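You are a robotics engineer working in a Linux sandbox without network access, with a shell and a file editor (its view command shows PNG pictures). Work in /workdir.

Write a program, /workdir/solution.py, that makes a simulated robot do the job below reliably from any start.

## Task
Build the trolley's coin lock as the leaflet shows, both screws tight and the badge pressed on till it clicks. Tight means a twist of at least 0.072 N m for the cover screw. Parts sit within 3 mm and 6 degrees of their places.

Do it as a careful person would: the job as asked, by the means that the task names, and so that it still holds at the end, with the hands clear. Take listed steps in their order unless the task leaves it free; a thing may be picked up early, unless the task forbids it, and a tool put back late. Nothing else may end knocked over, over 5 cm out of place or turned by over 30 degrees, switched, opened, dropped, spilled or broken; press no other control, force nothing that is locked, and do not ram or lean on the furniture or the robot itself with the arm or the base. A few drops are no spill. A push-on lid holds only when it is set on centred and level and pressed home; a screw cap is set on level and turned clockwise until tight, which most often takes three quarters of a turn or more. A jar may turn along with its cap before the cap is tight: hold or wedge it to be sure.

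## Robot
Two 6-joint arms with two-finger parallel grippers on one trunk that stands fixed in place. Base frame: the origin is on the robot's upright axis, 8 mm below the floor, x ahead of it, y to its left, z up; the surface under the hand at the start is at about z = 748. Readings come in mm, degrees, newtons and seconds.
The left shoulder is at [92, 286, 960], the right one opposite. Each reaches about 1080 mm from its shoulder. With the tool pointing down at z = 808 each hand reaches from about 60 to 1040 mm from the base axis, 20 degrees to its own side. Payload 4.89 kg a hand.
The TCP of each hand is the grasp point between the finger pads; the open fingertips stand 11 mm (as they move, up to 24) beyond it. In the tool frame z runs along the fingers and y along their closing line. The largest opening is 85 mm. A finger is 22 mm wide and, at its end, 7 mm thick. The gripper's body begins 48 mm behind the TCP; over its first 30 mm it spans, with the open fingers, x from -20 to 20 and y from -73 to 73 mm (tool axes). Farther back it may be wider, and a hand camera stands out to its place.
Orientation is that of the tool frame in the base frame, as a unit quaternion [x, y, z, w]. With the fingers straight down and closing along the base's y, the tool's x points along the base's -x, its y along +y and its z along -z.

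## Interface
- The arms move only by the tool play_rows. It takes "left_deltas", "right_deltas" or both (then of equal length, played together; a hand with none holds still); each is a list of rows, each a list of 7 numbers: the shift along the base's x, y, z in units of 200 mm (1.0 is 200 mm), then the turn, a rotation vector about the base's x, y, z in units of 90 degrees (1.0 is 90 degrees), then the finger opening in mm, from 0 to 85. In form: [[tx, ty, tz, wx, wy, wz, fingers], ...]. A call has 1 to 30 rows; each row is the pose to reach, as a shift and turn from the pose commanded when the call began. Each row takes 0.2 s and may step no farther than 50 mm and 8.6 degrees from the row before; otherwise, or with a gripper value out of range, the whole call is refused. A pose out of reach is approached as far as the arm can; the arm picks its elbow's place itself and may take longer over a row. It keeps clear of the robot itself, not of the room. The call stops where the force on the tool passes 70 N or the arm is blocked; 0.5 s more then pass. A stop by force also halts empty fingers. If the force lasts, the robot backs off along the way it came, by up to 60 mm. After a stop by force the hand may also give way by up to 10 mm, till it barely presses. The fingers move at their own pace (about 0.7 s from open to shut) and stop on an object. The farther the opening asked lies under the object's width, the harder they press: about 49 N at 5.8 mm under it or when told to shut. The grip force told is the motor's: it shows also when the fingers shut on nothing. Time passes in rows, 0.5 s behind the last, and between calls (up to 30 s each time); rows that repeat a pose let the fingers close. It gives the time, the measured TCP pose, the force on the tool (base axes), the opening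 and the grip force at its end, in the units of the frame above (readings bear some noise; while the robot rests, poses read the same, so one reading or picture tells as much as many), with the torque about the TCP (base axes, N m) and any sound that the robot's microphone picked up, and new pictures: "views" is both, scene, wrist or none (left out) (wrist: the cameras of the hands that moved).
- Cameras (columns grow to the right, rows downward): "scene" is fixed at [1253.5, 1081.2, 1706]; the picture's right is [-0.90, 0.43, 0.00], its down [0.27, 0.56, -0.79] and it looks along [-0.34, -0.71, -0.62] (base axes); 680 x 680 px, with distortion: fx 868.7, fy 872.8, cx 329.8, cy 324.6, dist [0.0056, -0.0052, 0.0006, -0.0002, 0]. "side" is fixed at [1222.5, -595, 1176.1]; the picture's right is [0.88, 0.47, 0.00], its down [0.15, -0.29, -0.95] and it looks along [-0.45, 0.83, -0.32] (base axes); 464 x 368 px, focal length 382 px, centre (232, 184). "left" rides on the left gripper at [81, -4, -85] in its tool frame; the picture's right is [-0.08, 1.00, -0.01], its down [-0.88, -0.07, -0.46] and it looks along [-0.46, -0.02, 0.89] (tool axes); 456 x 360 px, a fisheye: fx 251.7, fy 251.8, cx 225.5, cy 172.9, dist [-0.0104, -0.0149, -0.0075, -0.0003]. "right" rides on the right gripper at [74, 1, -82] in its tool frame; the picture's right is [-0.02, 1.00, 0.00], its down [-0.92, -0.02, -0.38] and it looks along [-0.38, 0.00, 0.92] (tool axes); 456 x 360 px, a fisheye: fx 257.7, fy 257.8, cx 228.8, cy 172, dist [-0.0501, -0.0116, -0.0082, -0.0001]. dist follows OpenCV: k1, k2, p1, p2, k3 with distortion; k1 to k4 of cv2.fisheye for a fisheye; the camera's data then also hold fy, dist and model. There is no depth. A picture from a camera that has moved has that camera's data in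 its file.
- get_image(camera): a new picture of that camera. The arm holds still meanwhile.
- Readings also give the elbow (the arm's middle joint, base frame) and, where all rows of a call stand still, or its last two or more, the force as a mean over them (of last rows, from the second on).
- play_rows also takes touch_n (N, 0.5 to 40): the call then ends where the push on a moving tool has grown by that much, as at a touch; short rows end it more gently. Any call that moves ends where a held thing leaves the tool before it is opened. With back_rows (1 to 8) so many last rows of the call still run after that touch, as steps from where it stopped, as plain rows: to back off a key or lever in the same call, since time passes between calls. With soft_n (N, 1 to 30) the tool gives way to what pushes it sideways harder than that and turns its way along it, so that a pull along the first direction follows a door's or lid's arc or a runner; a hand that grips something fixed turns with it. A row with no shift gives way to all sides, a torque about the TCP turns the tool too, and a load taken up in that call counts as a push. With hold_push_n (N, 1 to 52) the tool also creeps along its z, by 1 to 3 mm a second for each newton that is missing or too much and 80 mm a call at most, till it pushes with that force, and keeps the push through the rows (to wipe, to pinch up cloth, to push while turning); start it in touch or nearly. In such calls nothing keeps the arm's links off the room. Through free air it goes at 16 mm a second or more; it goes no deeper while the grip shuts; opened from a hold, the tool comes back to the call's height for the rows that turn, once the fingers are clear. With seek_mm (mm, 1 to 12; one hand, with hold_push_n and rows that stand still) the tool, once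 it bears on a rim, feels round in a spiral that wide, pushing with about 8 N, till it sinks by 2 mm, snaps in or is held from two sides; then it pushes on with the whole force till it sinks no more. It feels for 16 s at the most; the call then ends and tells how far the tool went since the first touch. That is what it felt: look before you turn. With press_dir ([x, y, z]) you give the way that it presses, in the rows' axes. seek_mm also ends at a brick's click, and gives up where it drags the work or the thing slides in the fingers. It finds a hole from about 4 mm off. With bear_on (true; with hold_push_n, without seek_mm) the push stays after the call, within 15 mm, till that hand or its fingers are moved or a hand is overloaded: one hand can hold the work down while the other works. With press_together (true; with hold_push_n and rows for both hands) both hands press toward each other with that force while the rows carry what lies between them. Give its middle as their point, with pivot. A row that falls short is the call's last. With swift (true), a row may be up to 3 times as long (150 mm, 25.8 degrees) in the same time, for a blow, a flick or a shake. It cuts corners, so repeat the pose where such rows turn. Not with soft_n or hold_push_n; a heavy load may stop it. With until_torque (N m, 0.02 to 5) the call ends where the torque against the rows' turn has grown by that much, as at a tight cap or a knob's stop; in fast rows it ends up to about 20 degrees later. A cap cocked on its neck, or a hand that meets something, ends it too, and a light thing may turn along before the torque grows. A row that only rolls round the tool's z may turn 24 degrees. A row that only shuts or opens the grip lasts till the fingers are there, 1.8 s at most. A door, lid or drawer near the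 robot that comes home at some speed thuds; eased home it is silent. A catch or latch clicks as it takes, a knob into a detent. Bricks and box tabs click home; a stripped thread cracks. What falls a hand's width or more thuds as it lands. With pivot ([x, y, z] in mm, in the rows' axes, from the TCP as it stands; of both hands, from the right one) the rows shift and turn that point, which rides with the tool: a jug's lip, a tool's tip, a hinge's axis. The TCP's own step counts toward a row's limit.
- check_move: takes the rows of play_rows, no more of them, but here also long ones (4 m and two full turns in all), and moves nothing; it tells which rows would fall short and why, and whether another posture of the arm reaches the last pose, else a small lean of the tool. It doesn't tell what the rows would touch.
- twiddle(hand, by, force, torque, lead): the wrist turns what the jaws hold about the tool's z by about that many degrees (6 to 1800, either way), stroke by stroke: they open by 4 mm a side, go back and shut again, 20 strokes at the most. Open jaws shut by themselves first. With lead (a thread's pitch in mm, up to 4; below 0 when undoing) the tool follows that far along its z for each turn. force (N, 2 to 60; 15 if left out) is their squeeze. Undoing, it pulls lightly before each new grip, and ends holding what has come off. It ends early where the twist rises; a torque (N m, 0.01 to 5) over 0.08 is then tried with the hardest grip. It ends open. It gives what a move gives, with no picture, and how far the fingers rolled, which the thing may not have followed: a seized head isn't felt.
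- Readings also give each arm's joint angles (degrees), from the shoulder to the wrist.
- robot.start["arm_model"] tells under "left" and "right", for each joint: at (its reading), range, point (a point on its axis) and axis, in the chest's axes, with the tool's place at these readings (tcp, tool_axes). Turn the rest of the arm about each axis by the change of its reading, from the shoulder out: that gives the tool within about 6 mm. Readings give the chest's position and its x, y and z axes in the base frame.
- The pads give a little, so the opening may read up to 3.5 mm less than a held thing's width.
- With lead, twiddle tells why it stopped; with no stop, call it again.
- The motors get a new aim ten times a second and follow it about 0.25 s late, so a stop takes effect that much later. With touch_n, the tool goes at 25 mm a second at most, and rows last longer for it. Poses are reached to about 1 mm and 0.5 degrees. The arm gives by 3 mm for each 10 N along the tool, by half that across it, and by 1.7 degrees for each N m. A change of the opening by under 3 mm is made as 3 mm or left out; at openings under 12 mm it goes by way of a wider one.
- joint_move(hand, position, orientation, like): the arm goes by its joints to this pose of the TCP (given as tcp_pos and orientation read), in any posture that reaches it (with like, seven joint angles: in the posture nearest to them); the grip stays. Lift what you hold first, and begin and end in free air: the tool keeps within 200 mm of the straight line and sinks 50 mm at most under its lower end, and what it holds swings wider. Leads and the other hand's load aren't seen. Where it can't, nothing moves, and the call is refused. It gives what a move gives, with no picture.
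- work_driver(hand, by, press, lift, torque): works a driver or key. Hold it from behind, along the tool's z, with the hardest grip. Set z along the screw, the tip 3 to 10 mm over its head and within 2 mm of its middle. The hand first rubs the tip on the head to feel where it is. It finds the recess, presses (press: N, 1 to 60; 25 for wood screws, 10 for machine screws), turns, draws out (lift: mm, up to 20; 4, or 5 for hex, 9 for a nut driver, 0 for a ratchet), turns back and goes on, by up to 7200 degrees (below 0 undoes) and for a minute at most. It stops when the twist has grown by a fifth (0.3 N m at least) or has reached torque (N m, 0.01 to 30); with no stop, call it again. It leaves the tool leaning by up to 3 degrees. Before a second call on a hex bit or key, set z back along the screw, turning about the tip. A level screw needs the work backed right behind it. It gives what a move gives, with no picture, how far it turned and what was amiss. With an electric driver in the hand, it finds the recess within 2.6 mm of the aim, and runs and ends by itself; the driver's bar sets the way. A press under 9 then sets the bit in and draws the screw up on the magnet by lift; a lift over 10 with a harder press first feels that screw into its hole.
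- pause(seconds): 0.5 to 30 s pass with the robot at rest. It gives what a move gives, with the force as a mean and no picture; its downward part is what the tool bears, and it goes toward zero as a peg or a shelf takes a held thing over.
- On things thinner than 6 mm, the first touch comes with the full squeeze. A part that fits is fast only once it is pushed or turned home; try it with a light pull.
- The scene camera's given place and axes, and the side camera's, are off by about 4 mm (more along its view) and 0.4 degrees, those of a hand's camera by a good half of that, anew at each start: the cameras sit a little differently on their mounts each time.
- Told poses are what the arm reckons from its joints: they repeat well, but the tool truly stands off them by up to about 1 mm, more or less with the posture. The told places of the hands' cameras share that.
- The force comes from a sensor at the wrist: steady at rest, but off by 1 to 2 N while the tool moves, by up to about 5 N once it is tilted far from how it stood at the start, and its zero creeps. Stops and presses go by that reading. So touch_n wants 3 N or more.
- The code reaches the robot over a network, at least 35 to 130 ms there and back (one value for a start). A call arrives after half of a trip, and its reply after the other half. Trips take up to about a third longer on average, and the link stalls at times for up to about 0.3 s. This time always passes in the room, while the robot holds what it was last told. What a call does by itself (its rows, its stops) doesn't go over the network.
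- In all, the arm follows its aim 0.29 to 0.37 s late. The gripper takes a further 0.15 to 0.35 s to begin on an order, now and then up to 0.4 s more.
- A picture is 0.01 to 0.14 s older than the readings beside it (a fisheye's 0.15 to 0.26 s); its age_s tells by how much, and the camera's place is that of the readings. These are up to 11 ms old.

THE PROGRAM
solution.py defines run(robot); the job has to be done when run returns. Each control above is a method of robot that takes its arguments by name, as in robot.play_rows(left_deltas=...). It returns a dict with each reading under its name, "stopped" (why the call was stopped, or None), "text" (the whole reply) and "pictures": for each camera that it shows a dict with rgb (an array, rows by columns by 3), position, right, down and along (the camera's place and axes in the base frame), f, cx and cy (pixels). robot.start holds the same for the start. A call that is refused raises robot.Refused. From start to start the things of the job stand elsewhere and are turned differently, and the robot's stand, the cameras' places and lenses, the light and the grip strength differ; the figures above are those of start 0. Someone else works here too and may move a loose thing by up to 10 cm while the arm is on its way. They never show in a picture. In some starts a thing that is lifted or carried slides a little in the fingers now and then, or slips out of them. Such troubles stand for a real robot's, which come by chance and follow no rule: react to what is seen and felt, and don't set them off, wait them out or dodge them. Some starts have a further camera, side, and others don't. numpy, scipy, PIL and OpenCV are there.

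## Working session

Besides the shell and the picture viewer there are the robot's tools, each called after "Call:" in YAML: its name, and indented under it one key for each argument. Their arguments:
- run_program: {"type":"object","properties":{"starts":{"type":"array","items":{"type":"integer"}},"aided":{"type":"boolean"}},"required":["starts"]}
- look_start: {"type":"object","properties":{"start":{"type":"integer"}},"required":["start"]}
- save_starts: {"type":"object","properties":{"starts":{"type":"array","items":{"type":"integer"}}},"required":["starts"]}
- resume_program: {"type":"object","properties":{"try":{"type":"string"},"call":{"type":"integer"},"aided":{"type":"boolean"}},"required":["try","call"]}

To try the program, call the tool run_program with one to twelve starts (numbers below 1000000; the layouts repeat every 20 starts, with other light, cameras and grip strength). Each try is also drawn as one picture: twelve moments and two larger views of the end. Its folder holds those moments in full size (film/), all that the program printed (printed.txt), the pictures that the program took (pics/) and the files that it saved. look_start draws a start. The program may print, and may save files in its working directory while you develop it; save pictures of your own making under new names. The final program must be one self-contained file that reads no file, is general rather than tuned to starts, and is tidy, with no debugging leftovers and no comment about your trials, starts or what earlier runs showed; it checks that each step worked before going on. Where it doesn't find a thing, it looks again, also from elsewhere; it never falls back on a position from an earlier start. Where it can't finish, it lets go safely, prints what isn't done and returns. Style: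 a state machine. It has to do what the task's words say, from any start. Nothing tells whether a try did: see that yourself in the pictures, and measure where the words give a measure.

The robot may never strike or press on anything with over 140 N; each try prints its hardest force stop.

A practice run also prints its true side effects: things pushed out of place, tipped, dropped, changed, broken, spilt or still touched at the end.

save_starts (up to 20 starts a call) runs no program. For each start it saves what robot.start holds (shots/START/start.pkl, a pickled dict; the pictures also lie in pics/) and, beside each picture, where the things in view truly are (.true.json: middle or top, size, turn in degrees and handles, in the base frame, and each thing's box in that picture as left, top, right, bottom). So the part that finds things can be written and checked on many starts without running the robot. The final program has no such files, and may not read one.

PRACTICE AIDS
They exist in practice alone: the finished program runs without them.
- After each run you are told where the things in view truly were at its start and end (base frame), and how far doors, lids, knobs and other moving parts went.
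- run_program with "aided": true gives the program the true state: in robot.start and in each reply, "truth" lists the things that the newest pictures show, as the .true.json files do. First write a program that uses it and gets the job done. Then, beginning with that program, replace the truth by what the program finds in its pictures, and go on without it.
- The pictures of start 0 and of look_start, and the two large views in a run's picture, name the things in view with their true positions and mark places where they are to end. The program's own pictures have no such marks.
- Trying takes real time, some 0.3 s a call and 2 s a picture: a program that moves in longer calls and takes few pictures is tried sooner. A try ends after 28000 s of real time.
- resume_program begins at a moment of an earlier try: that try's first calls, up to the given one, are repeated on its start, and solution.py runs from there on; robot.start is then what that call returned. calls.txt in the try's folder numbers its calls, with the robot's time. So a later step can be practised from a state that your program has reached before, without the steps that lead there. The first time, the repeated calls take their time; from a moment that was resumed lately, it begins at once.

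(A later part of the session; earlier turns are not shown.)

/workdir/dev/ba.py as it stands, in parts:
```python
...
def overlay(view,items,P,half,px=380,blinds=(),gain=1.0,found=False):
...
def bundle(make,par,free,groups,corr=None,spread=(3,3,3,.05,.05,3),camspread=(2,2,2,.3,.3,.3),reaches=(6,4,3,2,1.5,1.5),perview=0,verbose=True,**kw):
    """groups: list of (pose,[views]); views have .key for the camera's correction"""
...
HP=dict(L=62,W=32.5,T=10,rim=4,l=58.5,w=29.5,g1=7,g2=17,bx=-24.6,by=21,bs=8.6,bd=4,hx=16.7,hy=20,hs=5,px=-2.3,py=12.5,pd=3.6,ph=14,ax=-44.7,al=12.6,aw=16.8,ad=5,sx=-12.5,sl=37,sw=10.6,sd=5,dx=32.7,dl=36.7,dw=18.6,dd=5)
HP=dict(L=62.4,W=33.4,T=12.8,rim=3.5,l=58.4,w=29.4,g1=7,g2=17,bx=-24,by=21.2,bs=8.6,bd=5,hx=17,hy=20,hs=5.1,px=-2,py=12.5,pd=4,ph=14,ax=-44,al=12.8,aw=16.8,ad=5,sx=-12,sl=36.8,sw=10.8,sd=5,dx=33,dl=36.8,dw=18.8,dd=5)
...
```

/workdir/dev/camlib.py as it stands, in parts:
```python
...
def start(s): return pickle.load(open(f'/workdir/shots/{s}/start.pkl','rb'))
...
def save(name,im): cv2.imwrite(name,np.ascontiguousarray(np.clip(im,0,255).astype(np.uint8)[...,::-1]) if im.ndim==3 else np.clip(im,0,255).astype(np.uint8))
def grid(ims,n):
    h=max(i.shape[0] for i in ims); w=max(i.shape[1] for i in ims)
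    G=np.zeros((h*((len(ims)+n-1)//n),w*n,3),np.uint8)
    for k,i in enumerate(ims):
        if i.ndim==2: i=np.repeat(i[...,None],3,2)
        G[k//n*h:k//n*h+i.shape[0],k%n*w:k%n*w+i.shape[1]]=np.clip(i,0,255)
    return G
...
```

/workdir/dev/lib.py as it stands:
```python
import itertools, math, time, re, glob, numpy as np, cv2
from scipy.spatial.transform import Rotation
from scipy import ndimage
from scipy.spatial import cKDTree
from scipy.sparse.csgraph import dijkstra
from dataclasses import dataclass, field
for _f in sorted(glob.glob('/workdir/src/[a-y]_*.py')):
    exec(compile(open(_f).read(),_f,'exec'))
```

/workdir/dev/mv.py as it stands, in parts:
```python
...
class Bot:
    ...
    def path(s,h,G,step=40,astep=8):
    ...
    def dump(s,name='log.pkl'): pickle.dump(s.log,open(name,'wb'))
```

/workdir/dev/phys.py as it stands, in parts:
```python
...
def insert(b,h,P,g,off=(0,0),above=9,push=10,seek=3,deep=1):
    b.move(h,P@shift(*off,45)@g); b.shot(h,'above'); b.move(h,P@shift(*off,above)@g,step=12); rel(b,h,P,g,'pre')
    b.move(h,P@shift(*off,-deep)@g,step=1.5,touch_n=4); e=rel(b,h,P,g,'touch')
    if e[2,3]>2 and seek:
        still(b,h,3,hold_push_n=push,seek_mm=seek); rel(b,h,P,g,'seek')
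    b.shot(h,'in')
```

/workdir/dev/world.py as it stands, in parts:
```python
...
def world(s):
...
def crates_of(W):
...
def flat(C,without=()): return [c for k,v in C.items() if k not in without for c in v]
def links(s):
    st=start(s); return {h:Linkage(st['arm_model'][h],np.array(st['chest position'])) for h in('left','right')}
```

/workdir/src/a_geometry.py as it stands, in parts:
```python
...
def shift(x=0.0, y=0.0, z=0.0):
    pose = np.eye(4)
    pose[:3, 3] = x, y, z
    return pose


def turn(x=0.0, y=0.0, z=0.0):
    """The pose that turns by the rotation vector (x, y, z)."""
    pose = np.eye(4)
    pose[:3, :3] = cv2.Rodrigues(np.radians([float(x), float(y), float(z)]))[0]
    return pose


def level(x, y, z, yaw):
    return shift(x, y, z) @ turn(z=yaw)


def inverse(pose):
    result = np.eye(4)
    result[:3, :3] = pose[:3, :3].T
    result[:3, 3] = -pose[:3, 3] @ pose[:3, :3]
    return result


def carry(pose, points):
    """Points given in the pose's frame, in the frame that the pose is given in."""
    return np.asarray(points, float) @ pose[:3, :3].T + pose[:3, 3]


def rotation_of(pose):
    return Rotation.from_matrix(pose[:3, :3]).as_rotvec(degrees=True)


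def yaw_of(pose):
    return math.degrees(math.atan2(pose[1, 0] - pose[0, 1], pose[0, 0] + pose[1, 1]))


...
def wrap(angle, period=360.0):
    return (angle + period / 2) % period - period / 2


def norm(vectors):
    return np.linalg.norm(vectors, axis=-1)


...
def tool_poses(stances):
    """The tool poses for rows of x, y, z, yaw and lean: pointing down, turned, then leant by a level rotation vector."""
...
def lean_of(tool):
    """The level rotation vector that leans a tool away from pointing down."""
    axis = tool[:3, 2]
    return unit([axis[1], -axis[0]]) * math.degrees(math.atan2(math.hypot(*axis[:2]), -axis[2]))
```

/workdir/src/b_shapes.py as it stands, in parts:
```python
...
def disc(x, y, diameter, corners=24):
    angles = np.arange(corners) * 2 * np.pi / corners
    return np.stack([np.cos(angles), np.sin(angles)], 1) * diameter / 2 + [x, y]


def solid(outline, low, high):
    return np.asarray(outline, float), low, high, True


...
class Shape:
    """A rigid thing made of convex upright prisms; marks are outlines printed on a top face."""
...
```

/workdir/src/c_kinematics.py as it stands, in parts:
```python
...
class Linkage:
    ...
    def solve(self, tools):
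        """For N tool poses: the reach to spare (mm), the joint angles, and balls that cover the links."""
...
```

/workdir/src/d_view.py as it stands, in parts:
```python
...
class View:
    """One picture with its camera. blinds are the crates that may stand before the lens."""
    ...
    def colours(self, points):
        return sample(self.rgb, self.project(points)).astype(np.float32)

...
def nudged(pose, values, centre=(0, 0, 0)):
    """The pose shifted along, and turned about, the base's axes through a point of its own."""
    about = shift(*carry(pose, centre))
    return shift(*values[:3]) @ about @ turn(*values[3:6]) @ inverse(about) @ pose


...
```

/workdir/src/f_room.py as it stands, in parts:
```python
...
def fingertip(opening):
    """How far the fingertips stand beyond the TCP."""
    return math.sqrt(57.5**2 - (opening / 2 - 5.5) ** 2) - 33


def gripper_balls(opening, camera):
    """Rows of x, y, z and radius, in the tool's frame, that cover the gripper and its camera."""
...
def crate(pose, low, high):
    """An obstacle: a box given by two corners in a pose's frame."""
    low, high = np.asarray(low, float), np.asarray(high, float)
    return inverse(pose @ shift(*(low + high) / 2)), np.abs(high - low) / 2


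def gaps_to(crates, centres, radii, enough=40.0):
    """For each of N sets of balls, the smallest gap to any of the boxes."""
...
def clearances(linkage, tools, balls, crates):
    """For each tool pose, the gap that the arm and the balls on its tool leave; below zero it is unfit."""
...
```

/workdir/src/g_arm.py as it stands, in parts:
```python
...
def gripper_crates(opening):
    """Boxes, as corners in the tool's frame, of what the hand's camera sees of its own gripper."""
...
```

```bash
cd /workdir
cat > src/h_parts.py <<'E'
# ---------------------------------------------------------------------------
# The kinds of part, how the fingers may hold them, and the leaflet's steps
# ---------------------------------------------------------------------------


@dataclass(frozen=True)
class Hold:
    """A patch of a part for the pads. They close along y at yaw 0 and reach down to the height tips."""

    point: tuple
    yaw: float
    width: float
    tips: float
    cost: float = 0.0

    def grasp(self, flip, lean):
        """The tool's pose in the part's frame, leant about the closing line."""
        depth, angle = self.point[2] - self.tips, math.radians(abs(lean))
        inset = min(PAD_HALF_WIDTH, 0.4 * depth / max(math.sin(angle), 1e-6))
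        behind = (depth - inset * math.sin(angle)) / math.cos(angle)
        on_pad = shift(math.copysign(PAD_HALF_WIDTH - inset, -lean), 0, fingertip(self.width) - behind)
        return level(*self.point, self.yaw + flip) @ turn(y=lean) @ DOWN @ inverse(on_pad)


@dataclass(eq=False)
class Kind:
    """holds serve to seat the part, other_holds only to shift it; it looks the same turned by any of its turns."""

    name: str
    shape: Shape
    holds: list
    other_holds: list = field(default_factory=list)
    turns: tuple = (0,)


ANY_WAY = tuple(range(0, 180, 15))
CHAIN_ANCHOR = Kind("chain anchor", ANCHOR, [Hold((0, 0, 11.5), 0, 16, 6.5)],
                    [Hold((0, 0, 9), 0, 16, 2.5), Hold((-12, 0, 8.4), 90, 36, 2.5, 15)])
LOCKING_SLIDE = Kind("locking slide", SLIDE, [Hold((-7, 0, 11.5), 0, 10, 6.5)],
                     [Hold((x, 0, 9), 0, 10, 2.5) for x in (-10, 0, 10)] + [Hold((0, 0, 9), 90, 36, 2.5)], (0, 180))
PAWL_BUFFER = Kind("pawl buffer", BUFFER, [Hold((x, 0, 13.5), 0, 8, 10, abs(x)) for x in (0,)], [], ANY_WAY)
LOCK_PAWL = Kind("pawl", PAWL, [Hold((-12, side * 7, 8), 90, 36, 5) for side in SIDES],
                 [Hold((-12, 0, 6.5), 90, 36, 2.5), Hold((0, 0, 6.5), 0, 12, 2.5), Hold((-18, 0, 6.5), 0, 7, 2.5)])
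GUIDE_PLATE = Kind("guide plate", PLATE, [Hold((-15, 0, 7), 0, 2, 3.4)])
COIN_DRAWER = Kind("coin drawer", DRAWER, [Hold((5, 0, 11.5), 0, 28, 6.5)],
                   [Hold((x, 0, 10), 0, 28, 2.5) for x in (-8, 10, 28)] + [Hold((9.7, 0, 10), 90, 61, 2.5)])
LOCK_COVER = Kind("lock cover", COVER, [Hold((x, 0, 17), 0, 58, 6, abs(x) / 3) for x in (0, -15, 15, -30, 30, 42)],
                  [Hold((x, 0, 15), 0, 58, 3, abs(x) / 3) for x in (-42, 42)])
COVER_SCREW = Kind("cover screw", SCREW, [Hold((0, 0, 31.5), 0, 8.7, 26.5)], [], ANY_WAY)
COIN_BADGE = Kind("coin badge", BADGE, [Hold((0, 0, 8.5), 0, 34, 5), Hold((0, 0, 8.5), 90, 24, 5)],
                  [Hold((0, 0, 7), 0, 34, 2.5), Hold((0, 0, 7), 90, 24, 2.5)])

STEPS = [(CHAIN_ANCHOR, shift(-44, 0, -POCKET_DEPTH)), (LOCKING_SLIDE, shift(-12, 0, -POCKET_DEPTH)),
         *[(PAWL_BUFFER, shift(-24, side * 21.2, -POCKET_DEPTH)) for side in SIDES],
         *[(LOCK_PAWL, shift(-2, side * 12.5, 0)) for side in SIDES],
         (GUIDE_PLATE, shift(-2, 0, 10.4)), (COIN_DRAWER, shift(33, 0, -POCKET_DEPTH)), (LOCK_COVER, shift()),
         *[(COVER_SCREW, shift(17, side * 20, -0.5)) for side in SIDES], (COIN_BADGE, shift(-26, 0, 24))]
E
cat > src/i_grasps.py <<'E'
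# ---------------------------------------------------------------------------
# Choosing an arm and a grasp
# ---------------------------------------------------------------------------

HOVER = 42.0
PICK_PLAY = 12.0
RELEASE_PLAY = 5.0


@dataclass(eq=False)
class Carry:
    """A way to take a part from one pose to another. grasp is the tool's pose in the part's frame."""

    cost: float
    arm: Arm
    hold: Hold
    grasp: np.ndarray
    start: np.ndarray
    goal: np.ndarray = None


def strains(arm, tools, opening, crates):
    """How awkward it is to work at each tool pose and to hover over it; infinite where it can't be done."""
    tools = np.asarray(tools).reshape(-1, 4, 4)
    balls = arm.balls(min(max(opening, 13), WIDEST))
    costs = 0.7 * np.maximum(0, 20 - arm.linkage.solve(tools)[0])
    for rise in (0, HOVER / 3, HOVER):
        open_yet = np.flatnonzero(costs < np.inf)
        costs[open_yet[clearances(arm.linkage, shift(z=rise) @ tools[open_yet], balls, crates) < 0.4]] = np.inf
    open_yet = costs < np.inf
    costs[open_yet] += np.maximum(0, 12 - clearances(arm.linkage, tools[open_yet], balls[balls[:, 3] > 5], crates))
    return costs


def grasps_of(holds, leans):
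    for hold in holds:
        choices = list(itertools.product((0, 180), leans))
        yield hold, np.array([hold.grasp(*choice) for choice in choices]), hold.cost + np.abs(choices)[:, 1]


def seatings(arms, kind, seat, crates):
    """The ways to hold a part on its seat, the best first."""
    ways = []
    for arm, (hold, grasps, costs) in itertools.product(arms, grasps_of(kind.holds, range(-15, 16, 3))):
        for angle in kind.turns:
            goal = seat @ turn(z=angle)
            totals = costs + strains(arm, goal @ grasps, hold.width + RELEASE_PLAY, crates)
            ways += [Carry(cost, arm, hold, grasp, None, goal) for cost, grasp in zip(totals, grasps) if cost < np.inf]
    return sorted(ways, key=lambda way: way.cost)


def pickings(ways, starts, crates):
    """Those of the ways that can also take the part up at one of the poses, the best first."""
    found, groups = [], {}
    for way in ways:
        groups.setdefault((way.arm, way.hold.width), {}).setdefault(way.grasp.tobytes(), way)
    for (arm, width), group in groups.items():
        pairs = list(itertools.product(group.values(), starts))
        costs = strains(arm, [start @ way.grasp for way, start in pairs], width + PICK_PLAY, crates)
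        found += [replace(way, cost=way.cost + cost, start=start) for (way, start), cost in zip(pairs, costs) if cost < np.inf]
    return sorted(found, key=lambda way: way.cost)


def liftings(arms, kind, pose, crates):
    """All ways to take a part up off the table, also with the tool leant far or a little askew."""
    ways = [Carry(cost + abs(skew), arm, hold, shift(*hold.point) @ turn(z=skew) @ inverse(shift(*hold.point)) @ grasp, None)
            for hold, grasps, costs in grasps_of(kind.holds + kind.other_holds, range(-55, 56, 5))
            for grasp, cost in zip(grasps, costs) for arm in arms for skew in (0,)]
    return pickings(ways, [pose], crates)
E
sed -i 's/import dataclass, field/import dataclass, field, replace/' dev/lib.py
cat >> dev/world.py <<'E'
def rundir(s): return sorted(glob.glob(f'/workdir/runs/01[2-4]_start{40+s%20}'))
def fullworld(s):
    global things
    d=rundir(s)
    if not d: return world(s%20)
    th=[t for L in pickle.load(open(d[-1]+'/world.pkl','rb'))['truth'].values() for t in L]; z=min(t['foot_top_z'][0] for t in th if t['name']=='pawl')
    old=things; things=lambda s:(th,z); W=world(0); things=old; return W
class FakeArm:
    def __init__(s,h,k): s.hand,s.linkage=h,k; s.mount=shift(80,0,-85)
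    def balls(s,o): return gripper_balls(o,s.mount[:3,3])
def prism_crates(sh,T,above=-1e9): return [crate(T,[*o.min(0),lo],[*o.max(0),hi]) for o,lo,hi,add in sh.prisms if add and hi>above]
E
cat > tmp/plan.py <<'E'
import sys; sys.path.insert(0,'dev')
from world import *
def desc(w): 
    T=w.start@w.grasp; return f"{w.arm.hand[0].upper()}{w.cost:.0f}/l{norm(lean_of(T)):.0f}"
for s in map(int,sys.argv[1:]):
    W=fullworld(s)
    if 'leaflet' not in W: continue
    C=crates_of(W); H=W['housing']; C['housing']=prism_crates(HOUSING,H); arms=[FakeArm(h,k) for h,k in links(s).items()]; used=set(); out=[]; t=time.time()
    for kind,seat in STEPS:
        i=next(i for i,p in enumerate(W['parts']) if p[0]==kind.name and i not in used); used.add(i); P=W['parts'][i][2]; cr=flat(C,[i])
        se=seatings(arms,kind,H@seat,cr); d=pickings(se,[P@turn(z=a) for a in kind.turns],cr)
        if d: out.append(kind.name.split()[-1][:3]+':'+desc(d[0]))
        else:
            l=liftings(arms,kind,P,cr); out.append(kind.name.split()[-1][:3].upper()+':'+('' if se else 'NOSEAT')+'~'+(desc(l[0]) if l else 'NONE'))
        C[i]=prism_crates(kind.shape,H@seat)
    print(s,*out,f'{time.time()-t:.0f}s')
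E
python tmp/plan.py $(seq 0 19)
```

```text
0 ANC:~R30/l15 SLI:~L28/l25 buf:L3/l0 buf:L3/l3 paw:L3/l3 paw:L3/l3 pla:L0/l0 dra:L16/l15 cov:L34/l15 scr:L0/l0 scr:L0/l0 bad:L0/l0 4s
1 ANC:~NONE sli:L10/l0 buf:L2/l0 buf:L3/l3 PAW:~R10/l10 paw:R9/l6 pla:R7/l6 dra:L5/l3 cov:L2/l0 scr:L0/l0 scr:L0/l0 bad:L0/l0 4s
2 anc:R0/l0 sli:L0/l0 buf:L3/l0 buf:L3/l3 paw:L3/l3 paw:L3/l3 pla:R6/l6 dra:L0/l0 cov:L14/l3 scr:L0/l0 scr:L0/l0 bad:L0/l0 4s
3 anc:R26/l15 sli:R0/l0 buf:L0/l0 buf:L3/l3 paw:R17/l9 paw:R3/l3 pla:R0/l0 DRA:~NONE cov:L0/l0 scr:L0/l0 scr:L0/l0 bad:L4/l3 5s
4 anc:R0/l0 sli:R0/l0 buf:L4/l0 buf:L3/l3 paw:R3/l3 paw:R3/l3 pla:R0/l0 dra:R0/l0 COV:~L43/l25 scr:L6/l6 scr:L3/l3 BAD:~NONE 5s
5 anc:L9/l9 sli:R0/l0 buf:L1/l0 buf:L3/l3 paw:L3/l3 paw:L12/l3 pla:R0/l0 dra:L8/l6 cov:L28/l15 scr:L0/l0 scr:L0/l0 bad:L0/l0 5s
6 anc:R0/l0 SLI:~NONE buf:L2/l0 buf:L3/l3 paw:L3/l3 paw:R3/l3 pla:R0/l0 DRA:~L35/l30 cov:L0/l0 scr:L0/l0 scr:L0/l0 bad:L6/l6 5s
7 anc:R6/l6 sli:R0/l0 buf:L0/l0 buf:L3/l3 paw:R19/l9 paw:R7/l3 pla:R0/l0 dra:R0/l0 COV:~L29/l5 scr:L1/l0 scr:L0/l0 BAD:~NONE 5s
8 anc:R9/l9 sli:L0/l0 buf:L1/l0 buf:L3/l3 paw:L17/l9 paw:L3/l3 PLA:~L20/l20 dra:L11/l0 cov:L11/l6 scr:L0/l0 scr:L0/l0 bad:L0/l0 5s
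9 anc:R0/l0 sli:R0/l0 buf:L0/l0 buf:L3/l3 paw:R3/l3 paw:R3/l3 pla:L9/l9 dra:R0/l0 cov:L9/l9 scr:L0/l0 scr:L0/l0 bad:R0/l0 6s
10 anc:R0/l0 sli:R16/l12 buf:L2/l0 buf:L3/l3 paw:R3/l3 paw:R3/l3 pla:L1/l0 dra:R0/l0 cov:L5/l0 scr:L3/l3 scr:L0/l0 bad:R0/l0 5s
11 anc:R8/l6 sli:L0/l0 buf:L1/l0 buf:L3/l3 paw:L3/l3 paw:L19/l15 pla:R6/l6 DRA:~R20/l20 cov:L2/l0 scr:L0/l0 scr:L0/l0 bad:R0/l0 5s
12 ANC:~L29/l10 sli:R3/l3 buf:L0/l0 buf:L3/l3 paw:L15/l9 paw:R3/l3 pla:R0/l0 DRA:~NONE cov:L16/l15 scr:L0/l0 scr:L0/l0 bad:L0/l0 5s
13 anc:R0/l0 sli:L0/l0 buf:L1/l0 buf:L3/l3 paw:R11/l9 paw:R3/l3 pla:R0/l0 dra:R0/l0 cov:L17/l12 scr:L0/l0 scr:L0/l0 bad:L10/l9 5s
15 ANC:~R27/l25 sli:R0/l0 buf:L3/l0 buf:L3/l3 paw:R9/l9 paw:R3/l3 pla:R0/l0 dra:R0/l0 cov:L0/l0 scr:L6/l6 scr:L3/l3 bad:R0/l0 5s
16 anc:R0/l0 sli:R0/l0 buf:L9/l3 buf:L5/l0 paw:R7/l3 paw:R3/l3 pla:R0/l0 dra:R0/l0 cov:L0/l0 scr:L7/l6 scr:L5/l3 bad:L14/l12 5s
17 anc:L6/l6 sli:R0/l0 buf:L3/l0 buf:L3/l3 paw:R3/l3 paw:R3/l3 pla:R0/l0 dra:R0/l0 cov:R16/l3 scr:L6/l6 scr:L3/l3 BAD:~R25/l25 5s
18 anc:R0/l0 sli:R0/l0 buf:L2/l0 buf:L3/l3 paw:L16/l9 paw:R3/l3 pla:L0/l0 dra:L4/l0 cov:L31/l15 scr:L0/l0 scr:L0/l0 bad:R0/l0 5s
19 anc:R0/l0 sli:R6/l6 buf:L1/l0 buf:L2/l0 PAW:~L51/l40 paw:R3/l3 pla:R0/l0 dra:R0/l0 cov:L0/l0 scr:L6/l6 scr:L3/l3 BAD:~R25/l25 5s
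```

```bash
cd /workdir && cat > tmp/t.py <<'E'
import sys; sys.path.insert(0,'dev')
from world import *
ims=[]
for s,n in((1,'chain anchor'),(3,'coin drawer'),(12,'coin drawer'),(6,'locking slide'),(4,'coin badge'),(7,'coin badge')):
    W=fullworld(s); C=crates_of(W); K=links(s); i=next(i for i,p in enumerate(W['parts']) if p[0]==n); _,sh,P=W['parts'][i]; c=carry(P,sh.middle)
    g=np.arange(-70,71,2.); ax,ay=np.meshgrid(g,g[::-1]); st=np.zeros((ax.size,6)); st[:,4]=ay.ravel(); st[:,5]=-ax.ravel()
    T=tool_poses(st); T[:,:3,3]=c-19*T[:,:3,2]; im=np.zeros((*ax.shape,3)); o=[]
    for ch,h in enumerate(K):
        sp,j,cc,r=K[h].solve(T); gp=gaps_to(flat(C,[i]),cc,r); gp[(sp<3)|(norm(st[:,4:])>70)]=-99; k=gp.argmax()
        im[...,ch]=np.where(gp>10,255,np.where(gp>0,150,np.where(gp>-99,50,0))).reshape(ax.shape)
        o.append(f"{h} best gap {gp[k]:.0f} at tip-lean ({ax.ravel()[k]},{ay.ravel()[k]}) spare {sp[k]:.0f}")
    im=cv2.resize(im.astype(np.uint8),None,fx=4,fy=4,interpolation=0); y=np.radians(yaw_of(P))
    for a,col in((y,(255,255,255)),(y+np.pi/2,(90,90,255))): cv2.line(im,(int(142-140*np.cos(a)),int(142+140*np.sin(a))),(int(142+140*np.cos(a)),int(142-140*np.sin(a))),col)
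    for rr in(20,40,60): cv2.circle(im,(142,142),rr*2,(120,120,120))
    cv2.putText(im,f'{s} {n}',(3,14),0,.5,(255,255,0)); ims.append(im); print(s,n,c,round(yaw_of(P)),*o)
save('tmp/a.png',grid(ims,3))
E
python tmp/t.py
```

```text
1 chain anchor [1014.   -37.   742.5] -16 left best gap -15 at tip-lean (28.0,-44.0) spare 4 right best gap 40 at tip-lean (18.0,30.0) spare 4
3 coin drawer [1004.   -12.   754.3] 27 left best gap 20 at tip-lean (36.0,2.0) spare 4 right best gap 34 at tip-lean (16.0,48.0) spare 6
12 coin drawer [1018.   -88.   745.3] 4 left best gap -99 at tip-lean (-70.0,70.0) spare -535 right best gap 20 at tip-lean (18.0,62.0) spare 3
6 locking slide [988.  -81.  751.5] 5 left best gap 27 at tip-lean (42.0,-4.0) spare 3 right best gap 40 at tip-lean (16.0,54.0) spare 37
4 coin badge [1022.   233.   741.5] -5 left best gap 33 at tip-lean (12.0,-58.0) spare 5 right best gap -99 at tip-lean (-70.0,70.0) spare -455
7 coin badge [1021.   196.   735.5] 5 left best gap 40 at tip-lean (10.0,-34.0) spare 3 right best gap -99 at tip-lean (-70.0,70.0) spare -440
```

View /workdir/tmp/a.png

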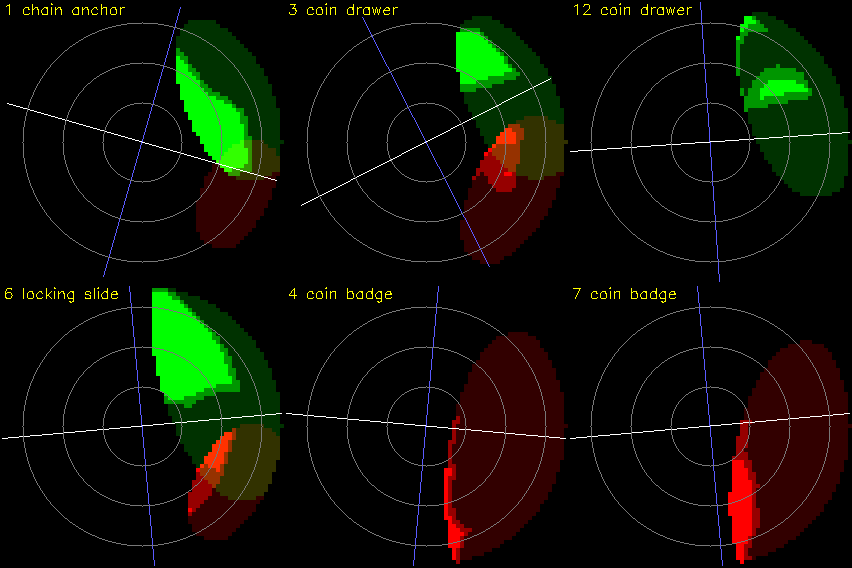

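```bash
cd /workdir && cat > src/i_grasps.py <<'E'
# ---------------------------------------------------------------------------
# Choosing an arm and a grasp
# ---------------------------------------------------------------------------

HOVER = 42.0
PICK_PLAY = 12.0
RELEASE_PLAY = 5.0
LEAST_OPENING = 13.0


@dataclass(eq=False)
class Way:
    """A way to take a part from start to goal. grasp is the tool's pose in the part's frame."""

    cost: float
    arm: Arm
    hold: Hold
    grasp: np.ndarray
    opening: float
    start: np.ndarray = None
    goal: np.ndarray = None


def strains(arm, tools, opening, crates):
    """How awkward it is to work at each tool pose and to hover over it; infinite where it can't be done."""
    tools = np.asarray(tools).reshape(-1, 4, 4)
    balls = arm.balls(max(opening, LEAST_OPENING))
    costs = 0.7 * np.maximum(0, 20 - arm.linkage.solve(tools)[0])
    for rise in (0, HOVER, HOVER / 3):
        open_yet = np.flatnonzero(costs < np.inf)
        costs[open_yet[clearances(arm.linkage, shift(z=rise) @ tools[open_yet], balls, crates) < 0.4]] = np.inf
    open_yet = costs < np.inf
    costs[open_yet] += np.maximum(0, 12 - clearances(arm.linkage, tools[open_yet], balls[balls[:, 3] > 5], crates))
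    return costs


def best_first(ways):
    return sorted((way for way in ways if way.cost < np.inf), key=lambda way: way.cost)


def seatings(arms, kind, seat, crates):
    """The ways to hold a part on its seat."""
    ways, choices = [], list(itertools.product((0, 180), range(-15, 16, 3)))
    for arm, hold, angle in itertools.product(arms, kind.holds, kind.turns):
        goal, grasps = seat @ turn(z=angle), [hold.grasp(*choice) for choice in choices]
        costs = hold.cost + np.abs(choices)[:, 1] + strains(arm, goal @ grasps, hold.width + RELEASE_PLAY, crates)
        ways += [Way(cost, arm, hold, grasp, hold.width + PICK_PLAY, goal=goal) for cost, grasp in zip(costs, grasps)]
    return best_first(ways)


def pickings(ways, starts, crates):
    """Those of the ways that can take the part up, for each pose in starts."""
    found, groups = [], {}
    for way in ways:
        groups.setdefault((way.arm, way.opening), {}).setdefault(way.grasp.tobytes(), way)
    for (arm, opening), group in groups.items():
        pairs = list(itertools.product(group.values(), starts))
        costs = strains(arm, [start @ way.grasp for way, start in pairs], opening, crates)
        found += [replace(way, cost=way.cost + cost, start=start) for (way, start), cost in zip(pairs, costs)]
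    return best_first(found)


def liftings(arms, kind, pose, crates):
    """All ways to take a part off the table, also leant far, or askew so that the closing fingers turn it."""
    found = []
    for hold, skew in itertools.product(kind.holds + kind.other_holds, range(-30, 31, 6)):
        slant = math.radians(abs(skew))
        opening = hold.width / math.cos(slant) + 2.5 * PAD_HALF_WIDTH * math.tan(slant) + PICK_PLAY
        cost = hold.cost + 2 * hold.tips + 1.5 * abs(skew)
        ways = [Way(cost + abs(lean), arm, hold, hold.grasp(flip, lean), opening)
                for arm in arms for flip in (0, 180) for lean in range(-54, 55, 6) if opening <= WIDEST]
        found += pickings(ways, [nudged(pose, (0, 0, 0, 0, 0, skew), hold.point)], crates)
    return best_first(found)


def find_shifting(arms, kind, pose, ways_to_seat, crates, is_free):
    """A way to move a part to a spot of the table from which it is easier to seat, or None."""
    favourites = {}
    for way in ways_to_seat:
        favourites.setdefault((way.arm, way.hold.yaw, round(yaw_of(way.grasp @ DOWN)) % 360), []).append(way)
    favourites = [way for ways in favourites.values() for way in ways[:3]]
    moves = [(*spot, 0, 0, 0, angle) for far in (35, 65, 100, 140, 190, 250) for spot in disc(0, 0, 2 * far, 16)
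             for angle in (0, 20, -20, 45, -45, 90, -90)]
    found = []
    for lifting in liftings(arms, kind, pose, crates)[:8]:
        goals = [(nudged(lifting.start, move, kind.shape.middle), 0.06 * norm(move)) for move in moves]
        goals = [(goal, cost) for goal, cost in goals if is_free(goal)]
        costs = strains(lifting.arm, [goal @ lifting.grasp for goal, _ in goals], lifting.opening, crates)
        ways = best_first(replace(lifting, cost=lifting.cost + cost + strain, goal=goal)
                          for (goal, cost), strain in zip(goals, costs))
        onward = {id(way.start): way.cost for way in reversed(pickings(favourites, [way.goal for way in ways], crates))}
        for way in ways:
            way.cost += onward.get(id(way.goal), 60 + 0.3 * norm(way.goal[:3, 3] - ways_to_seat[0].goal[:3, 3]))
        found += ways
        if onward:
            break
    return min(found, key=lambda way: way.cost, default=None)
E
python - <<'E'
s=open('/workdir/tmp/plan.py').read()
a=s.index("        se=seatings"); b=s.index("        C[i]=")
s=s[:a]+'''        se=seatings(arms,kind,H@seat,cr); txt=''
        def free(T): return gaps_to(flat(C,[i,'table']),carry(T,kind.shape.points[::9])[None],0)[0]>18
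        for k in range(3):
            d=pickings(se,[P@turn(z=a) for a in kind.turns],cr)
            if d and d[0].cost<25+10*k: txt+=desc(d[0]); break
            w=find_shifting(arms,kind,P,se,cr,free)
            if w is None: txt+='NONE'; break
            txt+=f"{desc(w)}s{wrap(yaw_of(w.start)-yaw_of(P)):.0f}>{np.round(w.goal[:2,3]-P[:2,3])}{wrap(yaw_of(w.goal)-yaw_of(w.start)):.0f}>"; P=w.goal
        if k: out.append(kind.name.split()[-1][:3]+':'+txt)
'''+s[b:]
open('/workdir/tmp/plan.py','w').write(s)
E
export OMP_NUM_THREADS=1; python tmp/plan.py 0 1 2 3 4 5 6 7 > tmp/o1 & python tmp/plan.py 8 9 10 11 12 13 15 16 17 18 19 > tmp/o2; wait; cat tmp/o1 tmp/o2
```

```text
0 anc:R37/l12s0>[-60. -25.]0>R0/l0 sli:L41/l24s0>[-100.    0.]0>L0/l0 cov:L48/l18s0>[-71. -71.]-45>L0/l0 10s
1 anc:R76/l42s6>[-104. -107.]-45>R0/l0 paw:R24/l6s0>[-83.  52.]-90>L3/l3 7s
2 4s
3 anc:R27/l18s0>[-65.   0.]0>R0/l0 dra:R98/l54s18>[ -94. -100.]45>R2/l0 9s
4 cov:L57/l24s0>[-13. -32.]0>L1/l0 bad:L106/l54s18>[-54. 129.]0>L3/l3 9s
5 cov:L51/l18s0>[190.   0.]90>L0/l0 7s
6 sli:L84/l42s-12>[-129.  -56.]-90>R0/l0 dra:L52/l30s0>[-71. -71.]0>R6/l6 9s
7 cov:L37/l6s0>[-13. -32.]0>R0/l0 bad:L77/l36s18>[-71.  71.]-20>L0/l0 11s
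8 pla:L36/l18s0>[-38.  92.]0>L0/l0 6s
9 5s
10 5s
11 dra:R37/l18s0>[-98.  96.]20>L3/l3 7s
12 anc:L35/l12s0>[25. 25.]0>L0/l0 dra:R126/l48s30>[-67. -78.]20>R6/l6 8s
13 5s
15 anc:R43/l24s0>[-29. -25.]20>R6/l6 7s
16 5s
17 bad:R33/l24s0>[-65.   0.]0>R0/l0 8s
18 cov:L53/l18s0>[ 96. 231.]20>L0/l0 8s
19 paw:L80/l42s-6>[ -1. 207.]-90>L10/l6 bad:R35/l24s0>[-92.  38.]0>R0/l0 9s
```

```bash
cd /workdir
cat >> dev/world.py <<'E'
def dataset():
    for d in sorted(glob.glob('/workdir/runs/01[2-4]_start*/world.pkl'),key=lambda d:d.split('start')[1]):
        s=int(d.split('start')[1].split('/')[0]); yield s
def load(s): return pickle.load(open(rundir(s)[-1]+'/log.pkl','rb')),fullworld(s)
def toolof(l,h=None):
    r=l['read']; h=h or l['cam']; T=shift(*r[h+'_tcp_pos']); T[:3,:3]=Rotation.from_quat(r[h+'_orientation']).as_matrix(); return T
def viewof(l,corr=np.eye(4),blind=True):
    if l['cam'] not in('left','right'): return View(l['pic'])
    T=toolof(l); w=min(85,max(0,l['read'][l['cam']+'_grip_width'])); v=View(l['pic'],corr,[crate(T,*e) for e in gripper_crates(w)] if blind else []); v.tool=T; v.width=w; v.key=l['cam']; return v
E
cat > tmp/t.py <<'E'
import sys; sys.path.insert(0,'dev')
from world import *
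ims=[]; res={}
for s in dataset():
    L,W=load(s); hs=[l for l in L if l['tag']=='housing']; vs=[viewof(l) for l in hs]
    t=[l for l in L if l['tag']=='touch'][0]; tz=toolof(t)[2,3]-fingertip(0)
    H0=W['housing'].copy(); H0[2,3]=tz+.4
    p,(H,),c,sh=bundle(housing,HP,[],[(H0,vs)],spread=(3,3,.01,.05,.05,3),camspread=(3,3,3,.3,.3,.3),reaches=(8,6,4,3,2,1.5,1.5),verbose=False); c=c['left']; res[s]=(H,c)
    singles=[fit(HOUSING,H,[v],(3,3,3,.01,.01,3),(3,2,1.5)) for v in vs+[viewof(t,c)]]
    print(s,'touch-truth %.1f'%(tz-W['housing'][2,3]),'F',t['read']['left_force'][2],'H-truth',(H-W['housing'])[:2,3],'corr',c[:3,3],rotation_of(c),'sup %.2f'%singles[0][1]); print('    ',*[(T-H)[:3,3].round(1) for T,_ in singles])
    if s in(41,45):
        for i in(3,4,5):
            v=viewof(L[i],c,False); g=v.width/2; tp=fingertip(v.width); F=Shape([solid(box(-11,11,k*g,k*(g+7.5)),tp-37.5,tp) for k in SIDES])
            ims.append(overlay(v,[(F,v.tool)],carry(v.tool,[0,g+4 if i<5 else 0,tp-15]),30,360,gain=1.6))
save('tmp/a.png',grid(ims,3)); pickle.dump(res,open('tmp/cal.pkl','wb'))
E
python tmp/t.py
```

```text
40 touch-truth -0.6 F 0.7 H-truth [-1.39  0.05] corr [1.16 0.47 5.14] [ 0.3   0.53 -0.49] sup 0.85
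     [0.1 0.2 0. ] [-0.1 -0.  -0.1] [ 0.  -0.  -0.1] [-0.1 -0.   0.1] [ 0.  -0.1  0. ] [ 0.1 -0.  -0.1] [-1.4  0.6  2.9]
41 touch-truth -0.5 F 0.5 H-truth [ 0.06 -0.65] corr [1.   0.47 0.67] [-0.06  0.32 -0.21] sup 0.82
     [-0.   0.1  0. ] [ 0.  -0.   0.1] [-0. -0. -0.] [0.1 0.  0.3] [ 0.   0.  -0.1] [ 0.1 -0.  -0.2] [-0.2  0.3  0.2]
42 touch-truth -0.5 F 0.9 H-truth [-0.02 -0.36] corr [1.81 0.84 4.71] [-0.2   0.29  0.01] sup 0.81
     [-0.   0.  -0.1] [ 0. -0.  0.] [ 0.  -0.  -0.1] [0.  0.1 0.2] [-0.  -0.   0.2] [-0.  -0.  -0.4] [-0.4  0.2  0. ]
43 touch-truth -0.4 F 1.4 H-truth [-0.98  0.18] corr [-1.98  0.22  3.72] [-0.09  0.36 -0.15] sup 0.81
     [ 0.1  0.1 -0.1] [ 0. -0. -0.] [ 0.  -0.1  0.1] [0.  0.2 0.2] [-0.1 -0.1  0. ] [ 0.  -0.  -0.4] [-0.1  0.2  0.1]
44 touch-truth -0.8 F 0.9 H-truth [ 0.  -0.5] corr [-1.74  1.93  3.16] [ 0.19  0.37 -0.37] sup 0.82
     [ 0.3  0.1 -0.3] [-0.1 -0.   0.1] [-0.1  0.   0.1] [ 0.1 -0.   0.1] [ 0.  -0.1 -0.1] [ 0.  -0.  -0.3] [ 0.2  0.7 -0.1]
45 touch-truth -1.0 F 0.9 H-truth [ 0.35 -1.36] corr [-2.88  0.01 -1.49] [-0.    0.49 -0.39] sup 0.80
     [ 0.1  0.  -0.2] [0.  0.1 0.2] [0.  0.  0.1] [-0.2 -0.  -0.2] [-0.  -0.  -0.2] [-0.  -0.  -0.1] [-0.   0.4 -0.2]
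46 touch-truth -0.1 F 0.2 H-truth [-0.62  0.86] corr [-1.03  0.07  1.88] [-0.24  0.6  -0.47] sup 0.83
     [-0.  -0.1 -0. ] [0.1 0.1 0.2] [ 0.1 -0.   0.1] [-0.2  0.  -0.1] [-0.1 -0.  -0.1] [ 0.1 -0.1 -0.6] [ 1.6  0.3 -3.4]
47 touch-truth 0.3 F 1.5 H-truth [ 0.65 -0.13] corr [-0.24  0.73  2.96] [-0.17  0.39 -0.22] sup 0.81
     [ 0.  0. -0.] [-0.  -0.1 -0.1] [-0. -0. -0.] [0.2 0.1 0.4] [-0.2 -0.   0.2] [ 0.1 -0.1 -0.4] [-0.5 -0.   0.2]
48 touch-truth 0.4 F 1.2 H-truth [-0.37  0.29] corr [-0.3   0.82  2.81] [ 0.16  0.72 -0.67] sup 0.79
     [-0.1 -0.   0.2] [-0.   0.   0.1] [ 0.1 -0.  -0.1] [ 0.   0.1 -0. ] [-0.1  0.  -0. ] [ 0.1 -0.1 -0.3] [-0.2  0.8 -0. ]
49 touch-truth -0.1 F 0.4 H-truth [-0.23  0.61] corr [-1.04  0.87 -3.08] [-0.06  0.22  0.5 ] sup 0.83
     [-0.1  0.1  0. ] [-0.  -0.1 -0. ] [-0.  -0.   0.1] [ 0.1 -0.   0.1] [ 0.1  0.  -0. ] [ 0.1  0.  -0.3] [-0.4 -0.7 -0.1]
50 touch-truth -0.1 F 0.8 H-truth [0.53 0.11] corr [ 1.26  0.25 -1.4 ] [ 0.12 -0.07 -0.18] sup 0.77
     [ 0.3 -0.1 -0.3] [-0.   0.1 -0. ] [-0.   0.1 -0. ] [-0.  -0.2  0.2] [-0.1 -0.   0.2] [ 0.1 -0.1 -0.7] [-0.5  0.5  0.4]
```

View /workdir/tmp/a.png

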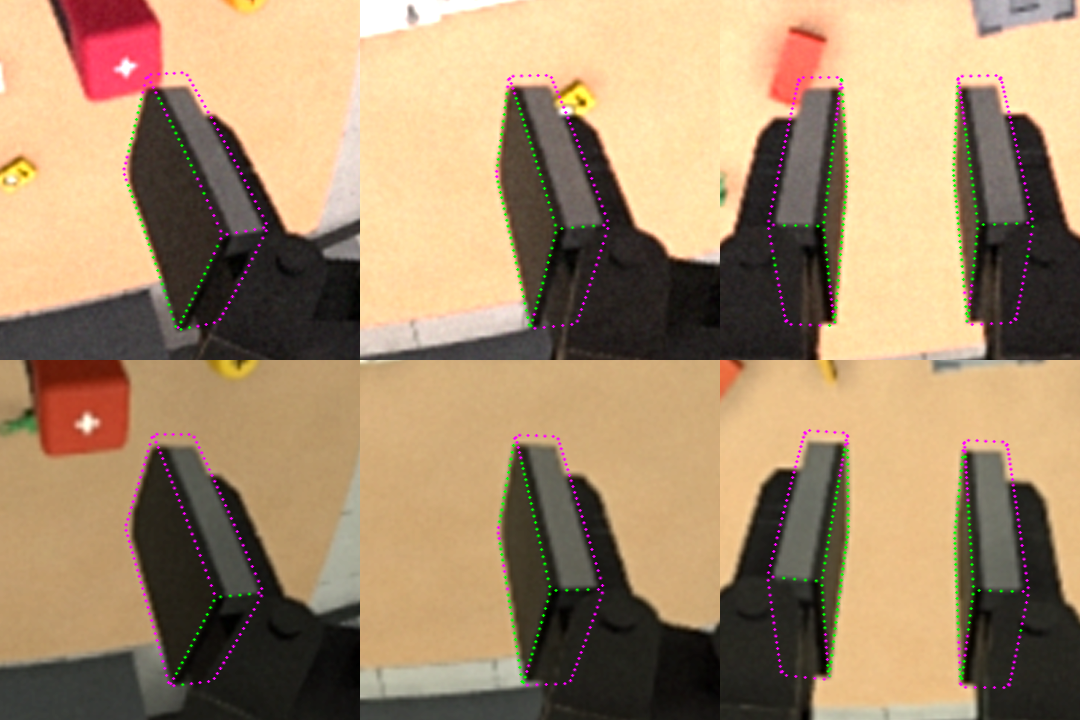

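```bash
cd /workdir && cat > tmp/t.py <<'E'
import sys; sys.path.insert(0,'dev')
from world import *
res=pickle.load(open('tmp/cal.pkl','rb')); out={}; ims=[]
for s in dataset():
    L,W=load(s); H,c=res[s]
    hs=[viewof(l) for l in L if l['tag']=='housing']+[viewof(L[i]) for i in(4,5,6,7,8)]
    p,(H,),c,sh=bundle(housing,HP,[],[(H,hs)],corr={'left':shift(*c[:3,3])},spread=(3,3,.01,.05,.05,3),camspread=(3,3,3,.1,.1,.1),reaches=(3,2,1.5,1.5),verbose=False,perview=.1); c=c['left']; res[s]=(H,c)
    o=[]
    for i in(3,4,5):
        v=viewof(L[i],c,False); g=v.width/2; tp=fingertip(v.width)
        v.blinds=[crate(v.tool,(-15,k*(g+5.5),-60),(15,k*(g+30),tp+1)) for k in SIDES]
        mk=lambda p:([solid(box(-p['b'],p['a'],k*(g+p['y0'])+p['dy'],k*(g+p['y1'])+p['dy']),tp-p['l0'],tp-p['l1']) for k in SIDES],[])
        p,_,_,F=bundle(mk,dict(a=11,b=11,y0=0,y1=7,l0=37.5,l1=2.5,dy=0),['a','b','y0','l0','l1','dy'],[(v.tool,[v])],corr={'left':c},spread=[.001]*6,camspread=[.001]*6,reaches=(3,2,1.5,1.5),verbose=False)
        o.append([p[k] for k in('a','b','y0','l0','l1','dy')])
        if s in(41,48): ims.append(overlay(v,[(F,v.tool)],carry(v.tool,[0,g+4 if i<5 else 0,tp-15]),30,360,gain=1.6))
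    out[s]=o; print(s,c[:3,3],rotation_of(c),*np.array(o).round(1))
A=np.array(list(out.values())); print(A.mean(0),A.std(0))
save('tmp/a.png',grid(ims,3)); pickle.dump(res,open('tmp/cal2.pkl','wb'))
E
python tmp/t.py
```

```text
40 [ 1.42 -0.46  4.77] [-0.05  0.2   0.03] [11.6 10.1 -0.  37.9  0.9  0.1] [11.  10.7  0.  37.   2.5  0.2] [10.8 10.9  0.1 37.2  2.7  0.3]
41 [ 1.02 -0.04  0.49] [-0.25  0.25  0.  ] [11.3 10.3 -0.  38.1  1.2 -0.3] [11.6 10.  -0.  37.9  1.  -0.3] [10.8 11.   0.1 37.   3.  -0.1]
42 [2.16 1.01 4.71] [-0.14  0.12  0.11] [11.6 10.   0.  37.8  0.9  0.4] [11.2 10.3  0.1 37.5  1.8  0.1] [10.7 11.   0.1 37.2  2.9 -0. ]
43 [-1.75  0.36  3.67] [-0.03  0.24 -0.05] [11.6  9.8 -0.1 37.6  0.7  0.2] [10.8 10.9  0.1 37.1  2.8  0.2] [11.  10.6  0.1 36.9  2.6 -0.2]
44 [-1.29  1.77  2.96] [ 0.15  0.11 -0.17] [11.6  9.8 -0.1 37.6  0.8  0.2] [11.  10.6  0.1 37.   2.5  0.4] [10.9 10.7  0.1 36.9  2.7  0.1]
45 [-2.24 -0.56 -1.8 ] [-0.21  0.16 -0.13] [11.4 10.1 -0.1 37.9  1.   0.1] [11.  10.5  0.1 37.1  2.4 -0.1] [10.8 10.8  0.1 37.   2.8 -0.2]
46 [-0.79  0.02  1.65] [-0.26  0.16  0.24] [11.6 10.1 -0.  37.9  0.9 -0.2] [11.1 10.6  0.1 36.9  2.5  0.1] [11.  10.9  0.  36.9  2.8  0. ]
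47 [0.15 0.63 2.92] [-0.21  0.24 -0.2 ] [11.5 10.1 -0.1 37.8  1.  -0.1] [10.7 11.1  0.1 37.3  2.9 -0.1] [10.6 11.2  0.  37.2  3.1  0. ]
48 [0.37 0.28 2.57] [ 0.01  0.31 -0.14] [11.4 10.1 -0.2 37.8  1.1  0.1] [11.3 10.2 -0.2 38.   1.3 -0.2] [10.7 10.9  0.  37.   2.9  0.2]
49 [-0.58  0.7  -3.25] [-0.13  0.18  0.21] [11.6 10.   0.1 37.9  0.9  0.2] [11.6 10.1 -0.  37.7  1.2  0. ] [11.1 10.8  0.1 36.9  2.7  0.2]
50 [ 1.09  0.03 -1.75] [ 0.03 -0.05 -0.04] [11.5  9.9  0.  37.8  0.9  0.1] [11.4 10.  -0.2 37.9  1.   0.1] [10.5 10.9  0.  37.2  3.   0.2]
[[11.52 10.02 -0.06 37.84  0.94  0.07]
 [11.15 10.45  0.01 37.39  2.    0.04]
 [10.81 10.89  0.07 37.04  2.84  0.04]] [[0.11 0.13 0.08 0.14 0.13 0.18]
 [0.28 0.35 0.1  0.38 0.71 0.2 ]
 [0.17 0.15 0.03 0.13 0.15 0.16]]
```

View /workdir/tmp/a.png

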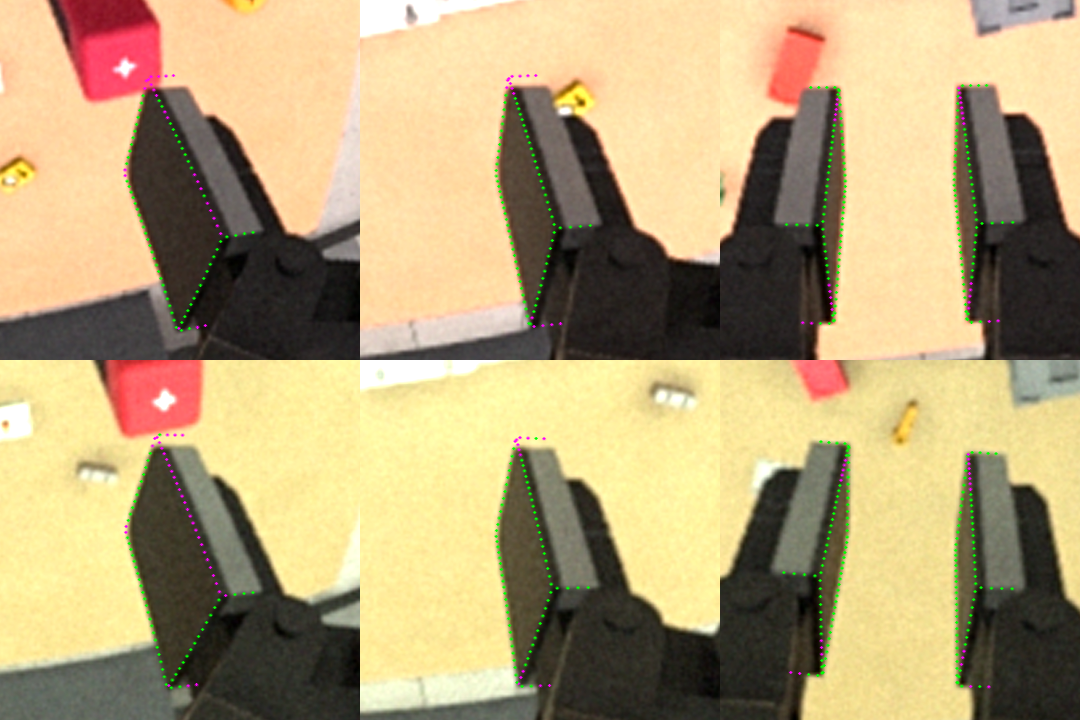

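```bash
cd /workdir && cat > tmp/t.py <<'E'
import sys; sys.path.insert(0,'dev')
from world import *
res=pickle.load(open('tmp/cal2.pkl','rb')); acc=[]
xs=np.arange(-18,18,.1); zs=np.arange(-44,8,.1)
for k in SIDES:
    A=[]
    for s in dataset():
        L,W=load(s); H,c=res[s]
        for i in(3,9,25,26):
            v=viewof(L[i],c,False); g=v.width/2; tp=fingertip(v.width); X,Z=np.meshgrid(xs,zs)
            A.append(v.colours(carry(v.tool,np.stack([X,X*0+k*g,Z+tp],-1))))
    im=(255*(np.median(A,0)/255)**.6).astype(np.uint8).copy()
    for x in(-11,0,11):
        for z in(0,-3,-37): cv2.drawMarker(im,(int((x+18)*10),int((z+44)*10)),(255,0,0),0,8,1)
    acc.append(im)
save('tmp/a.png',grid(acc,2))
E
python tmp/t.py
```

```text
(no output)
```

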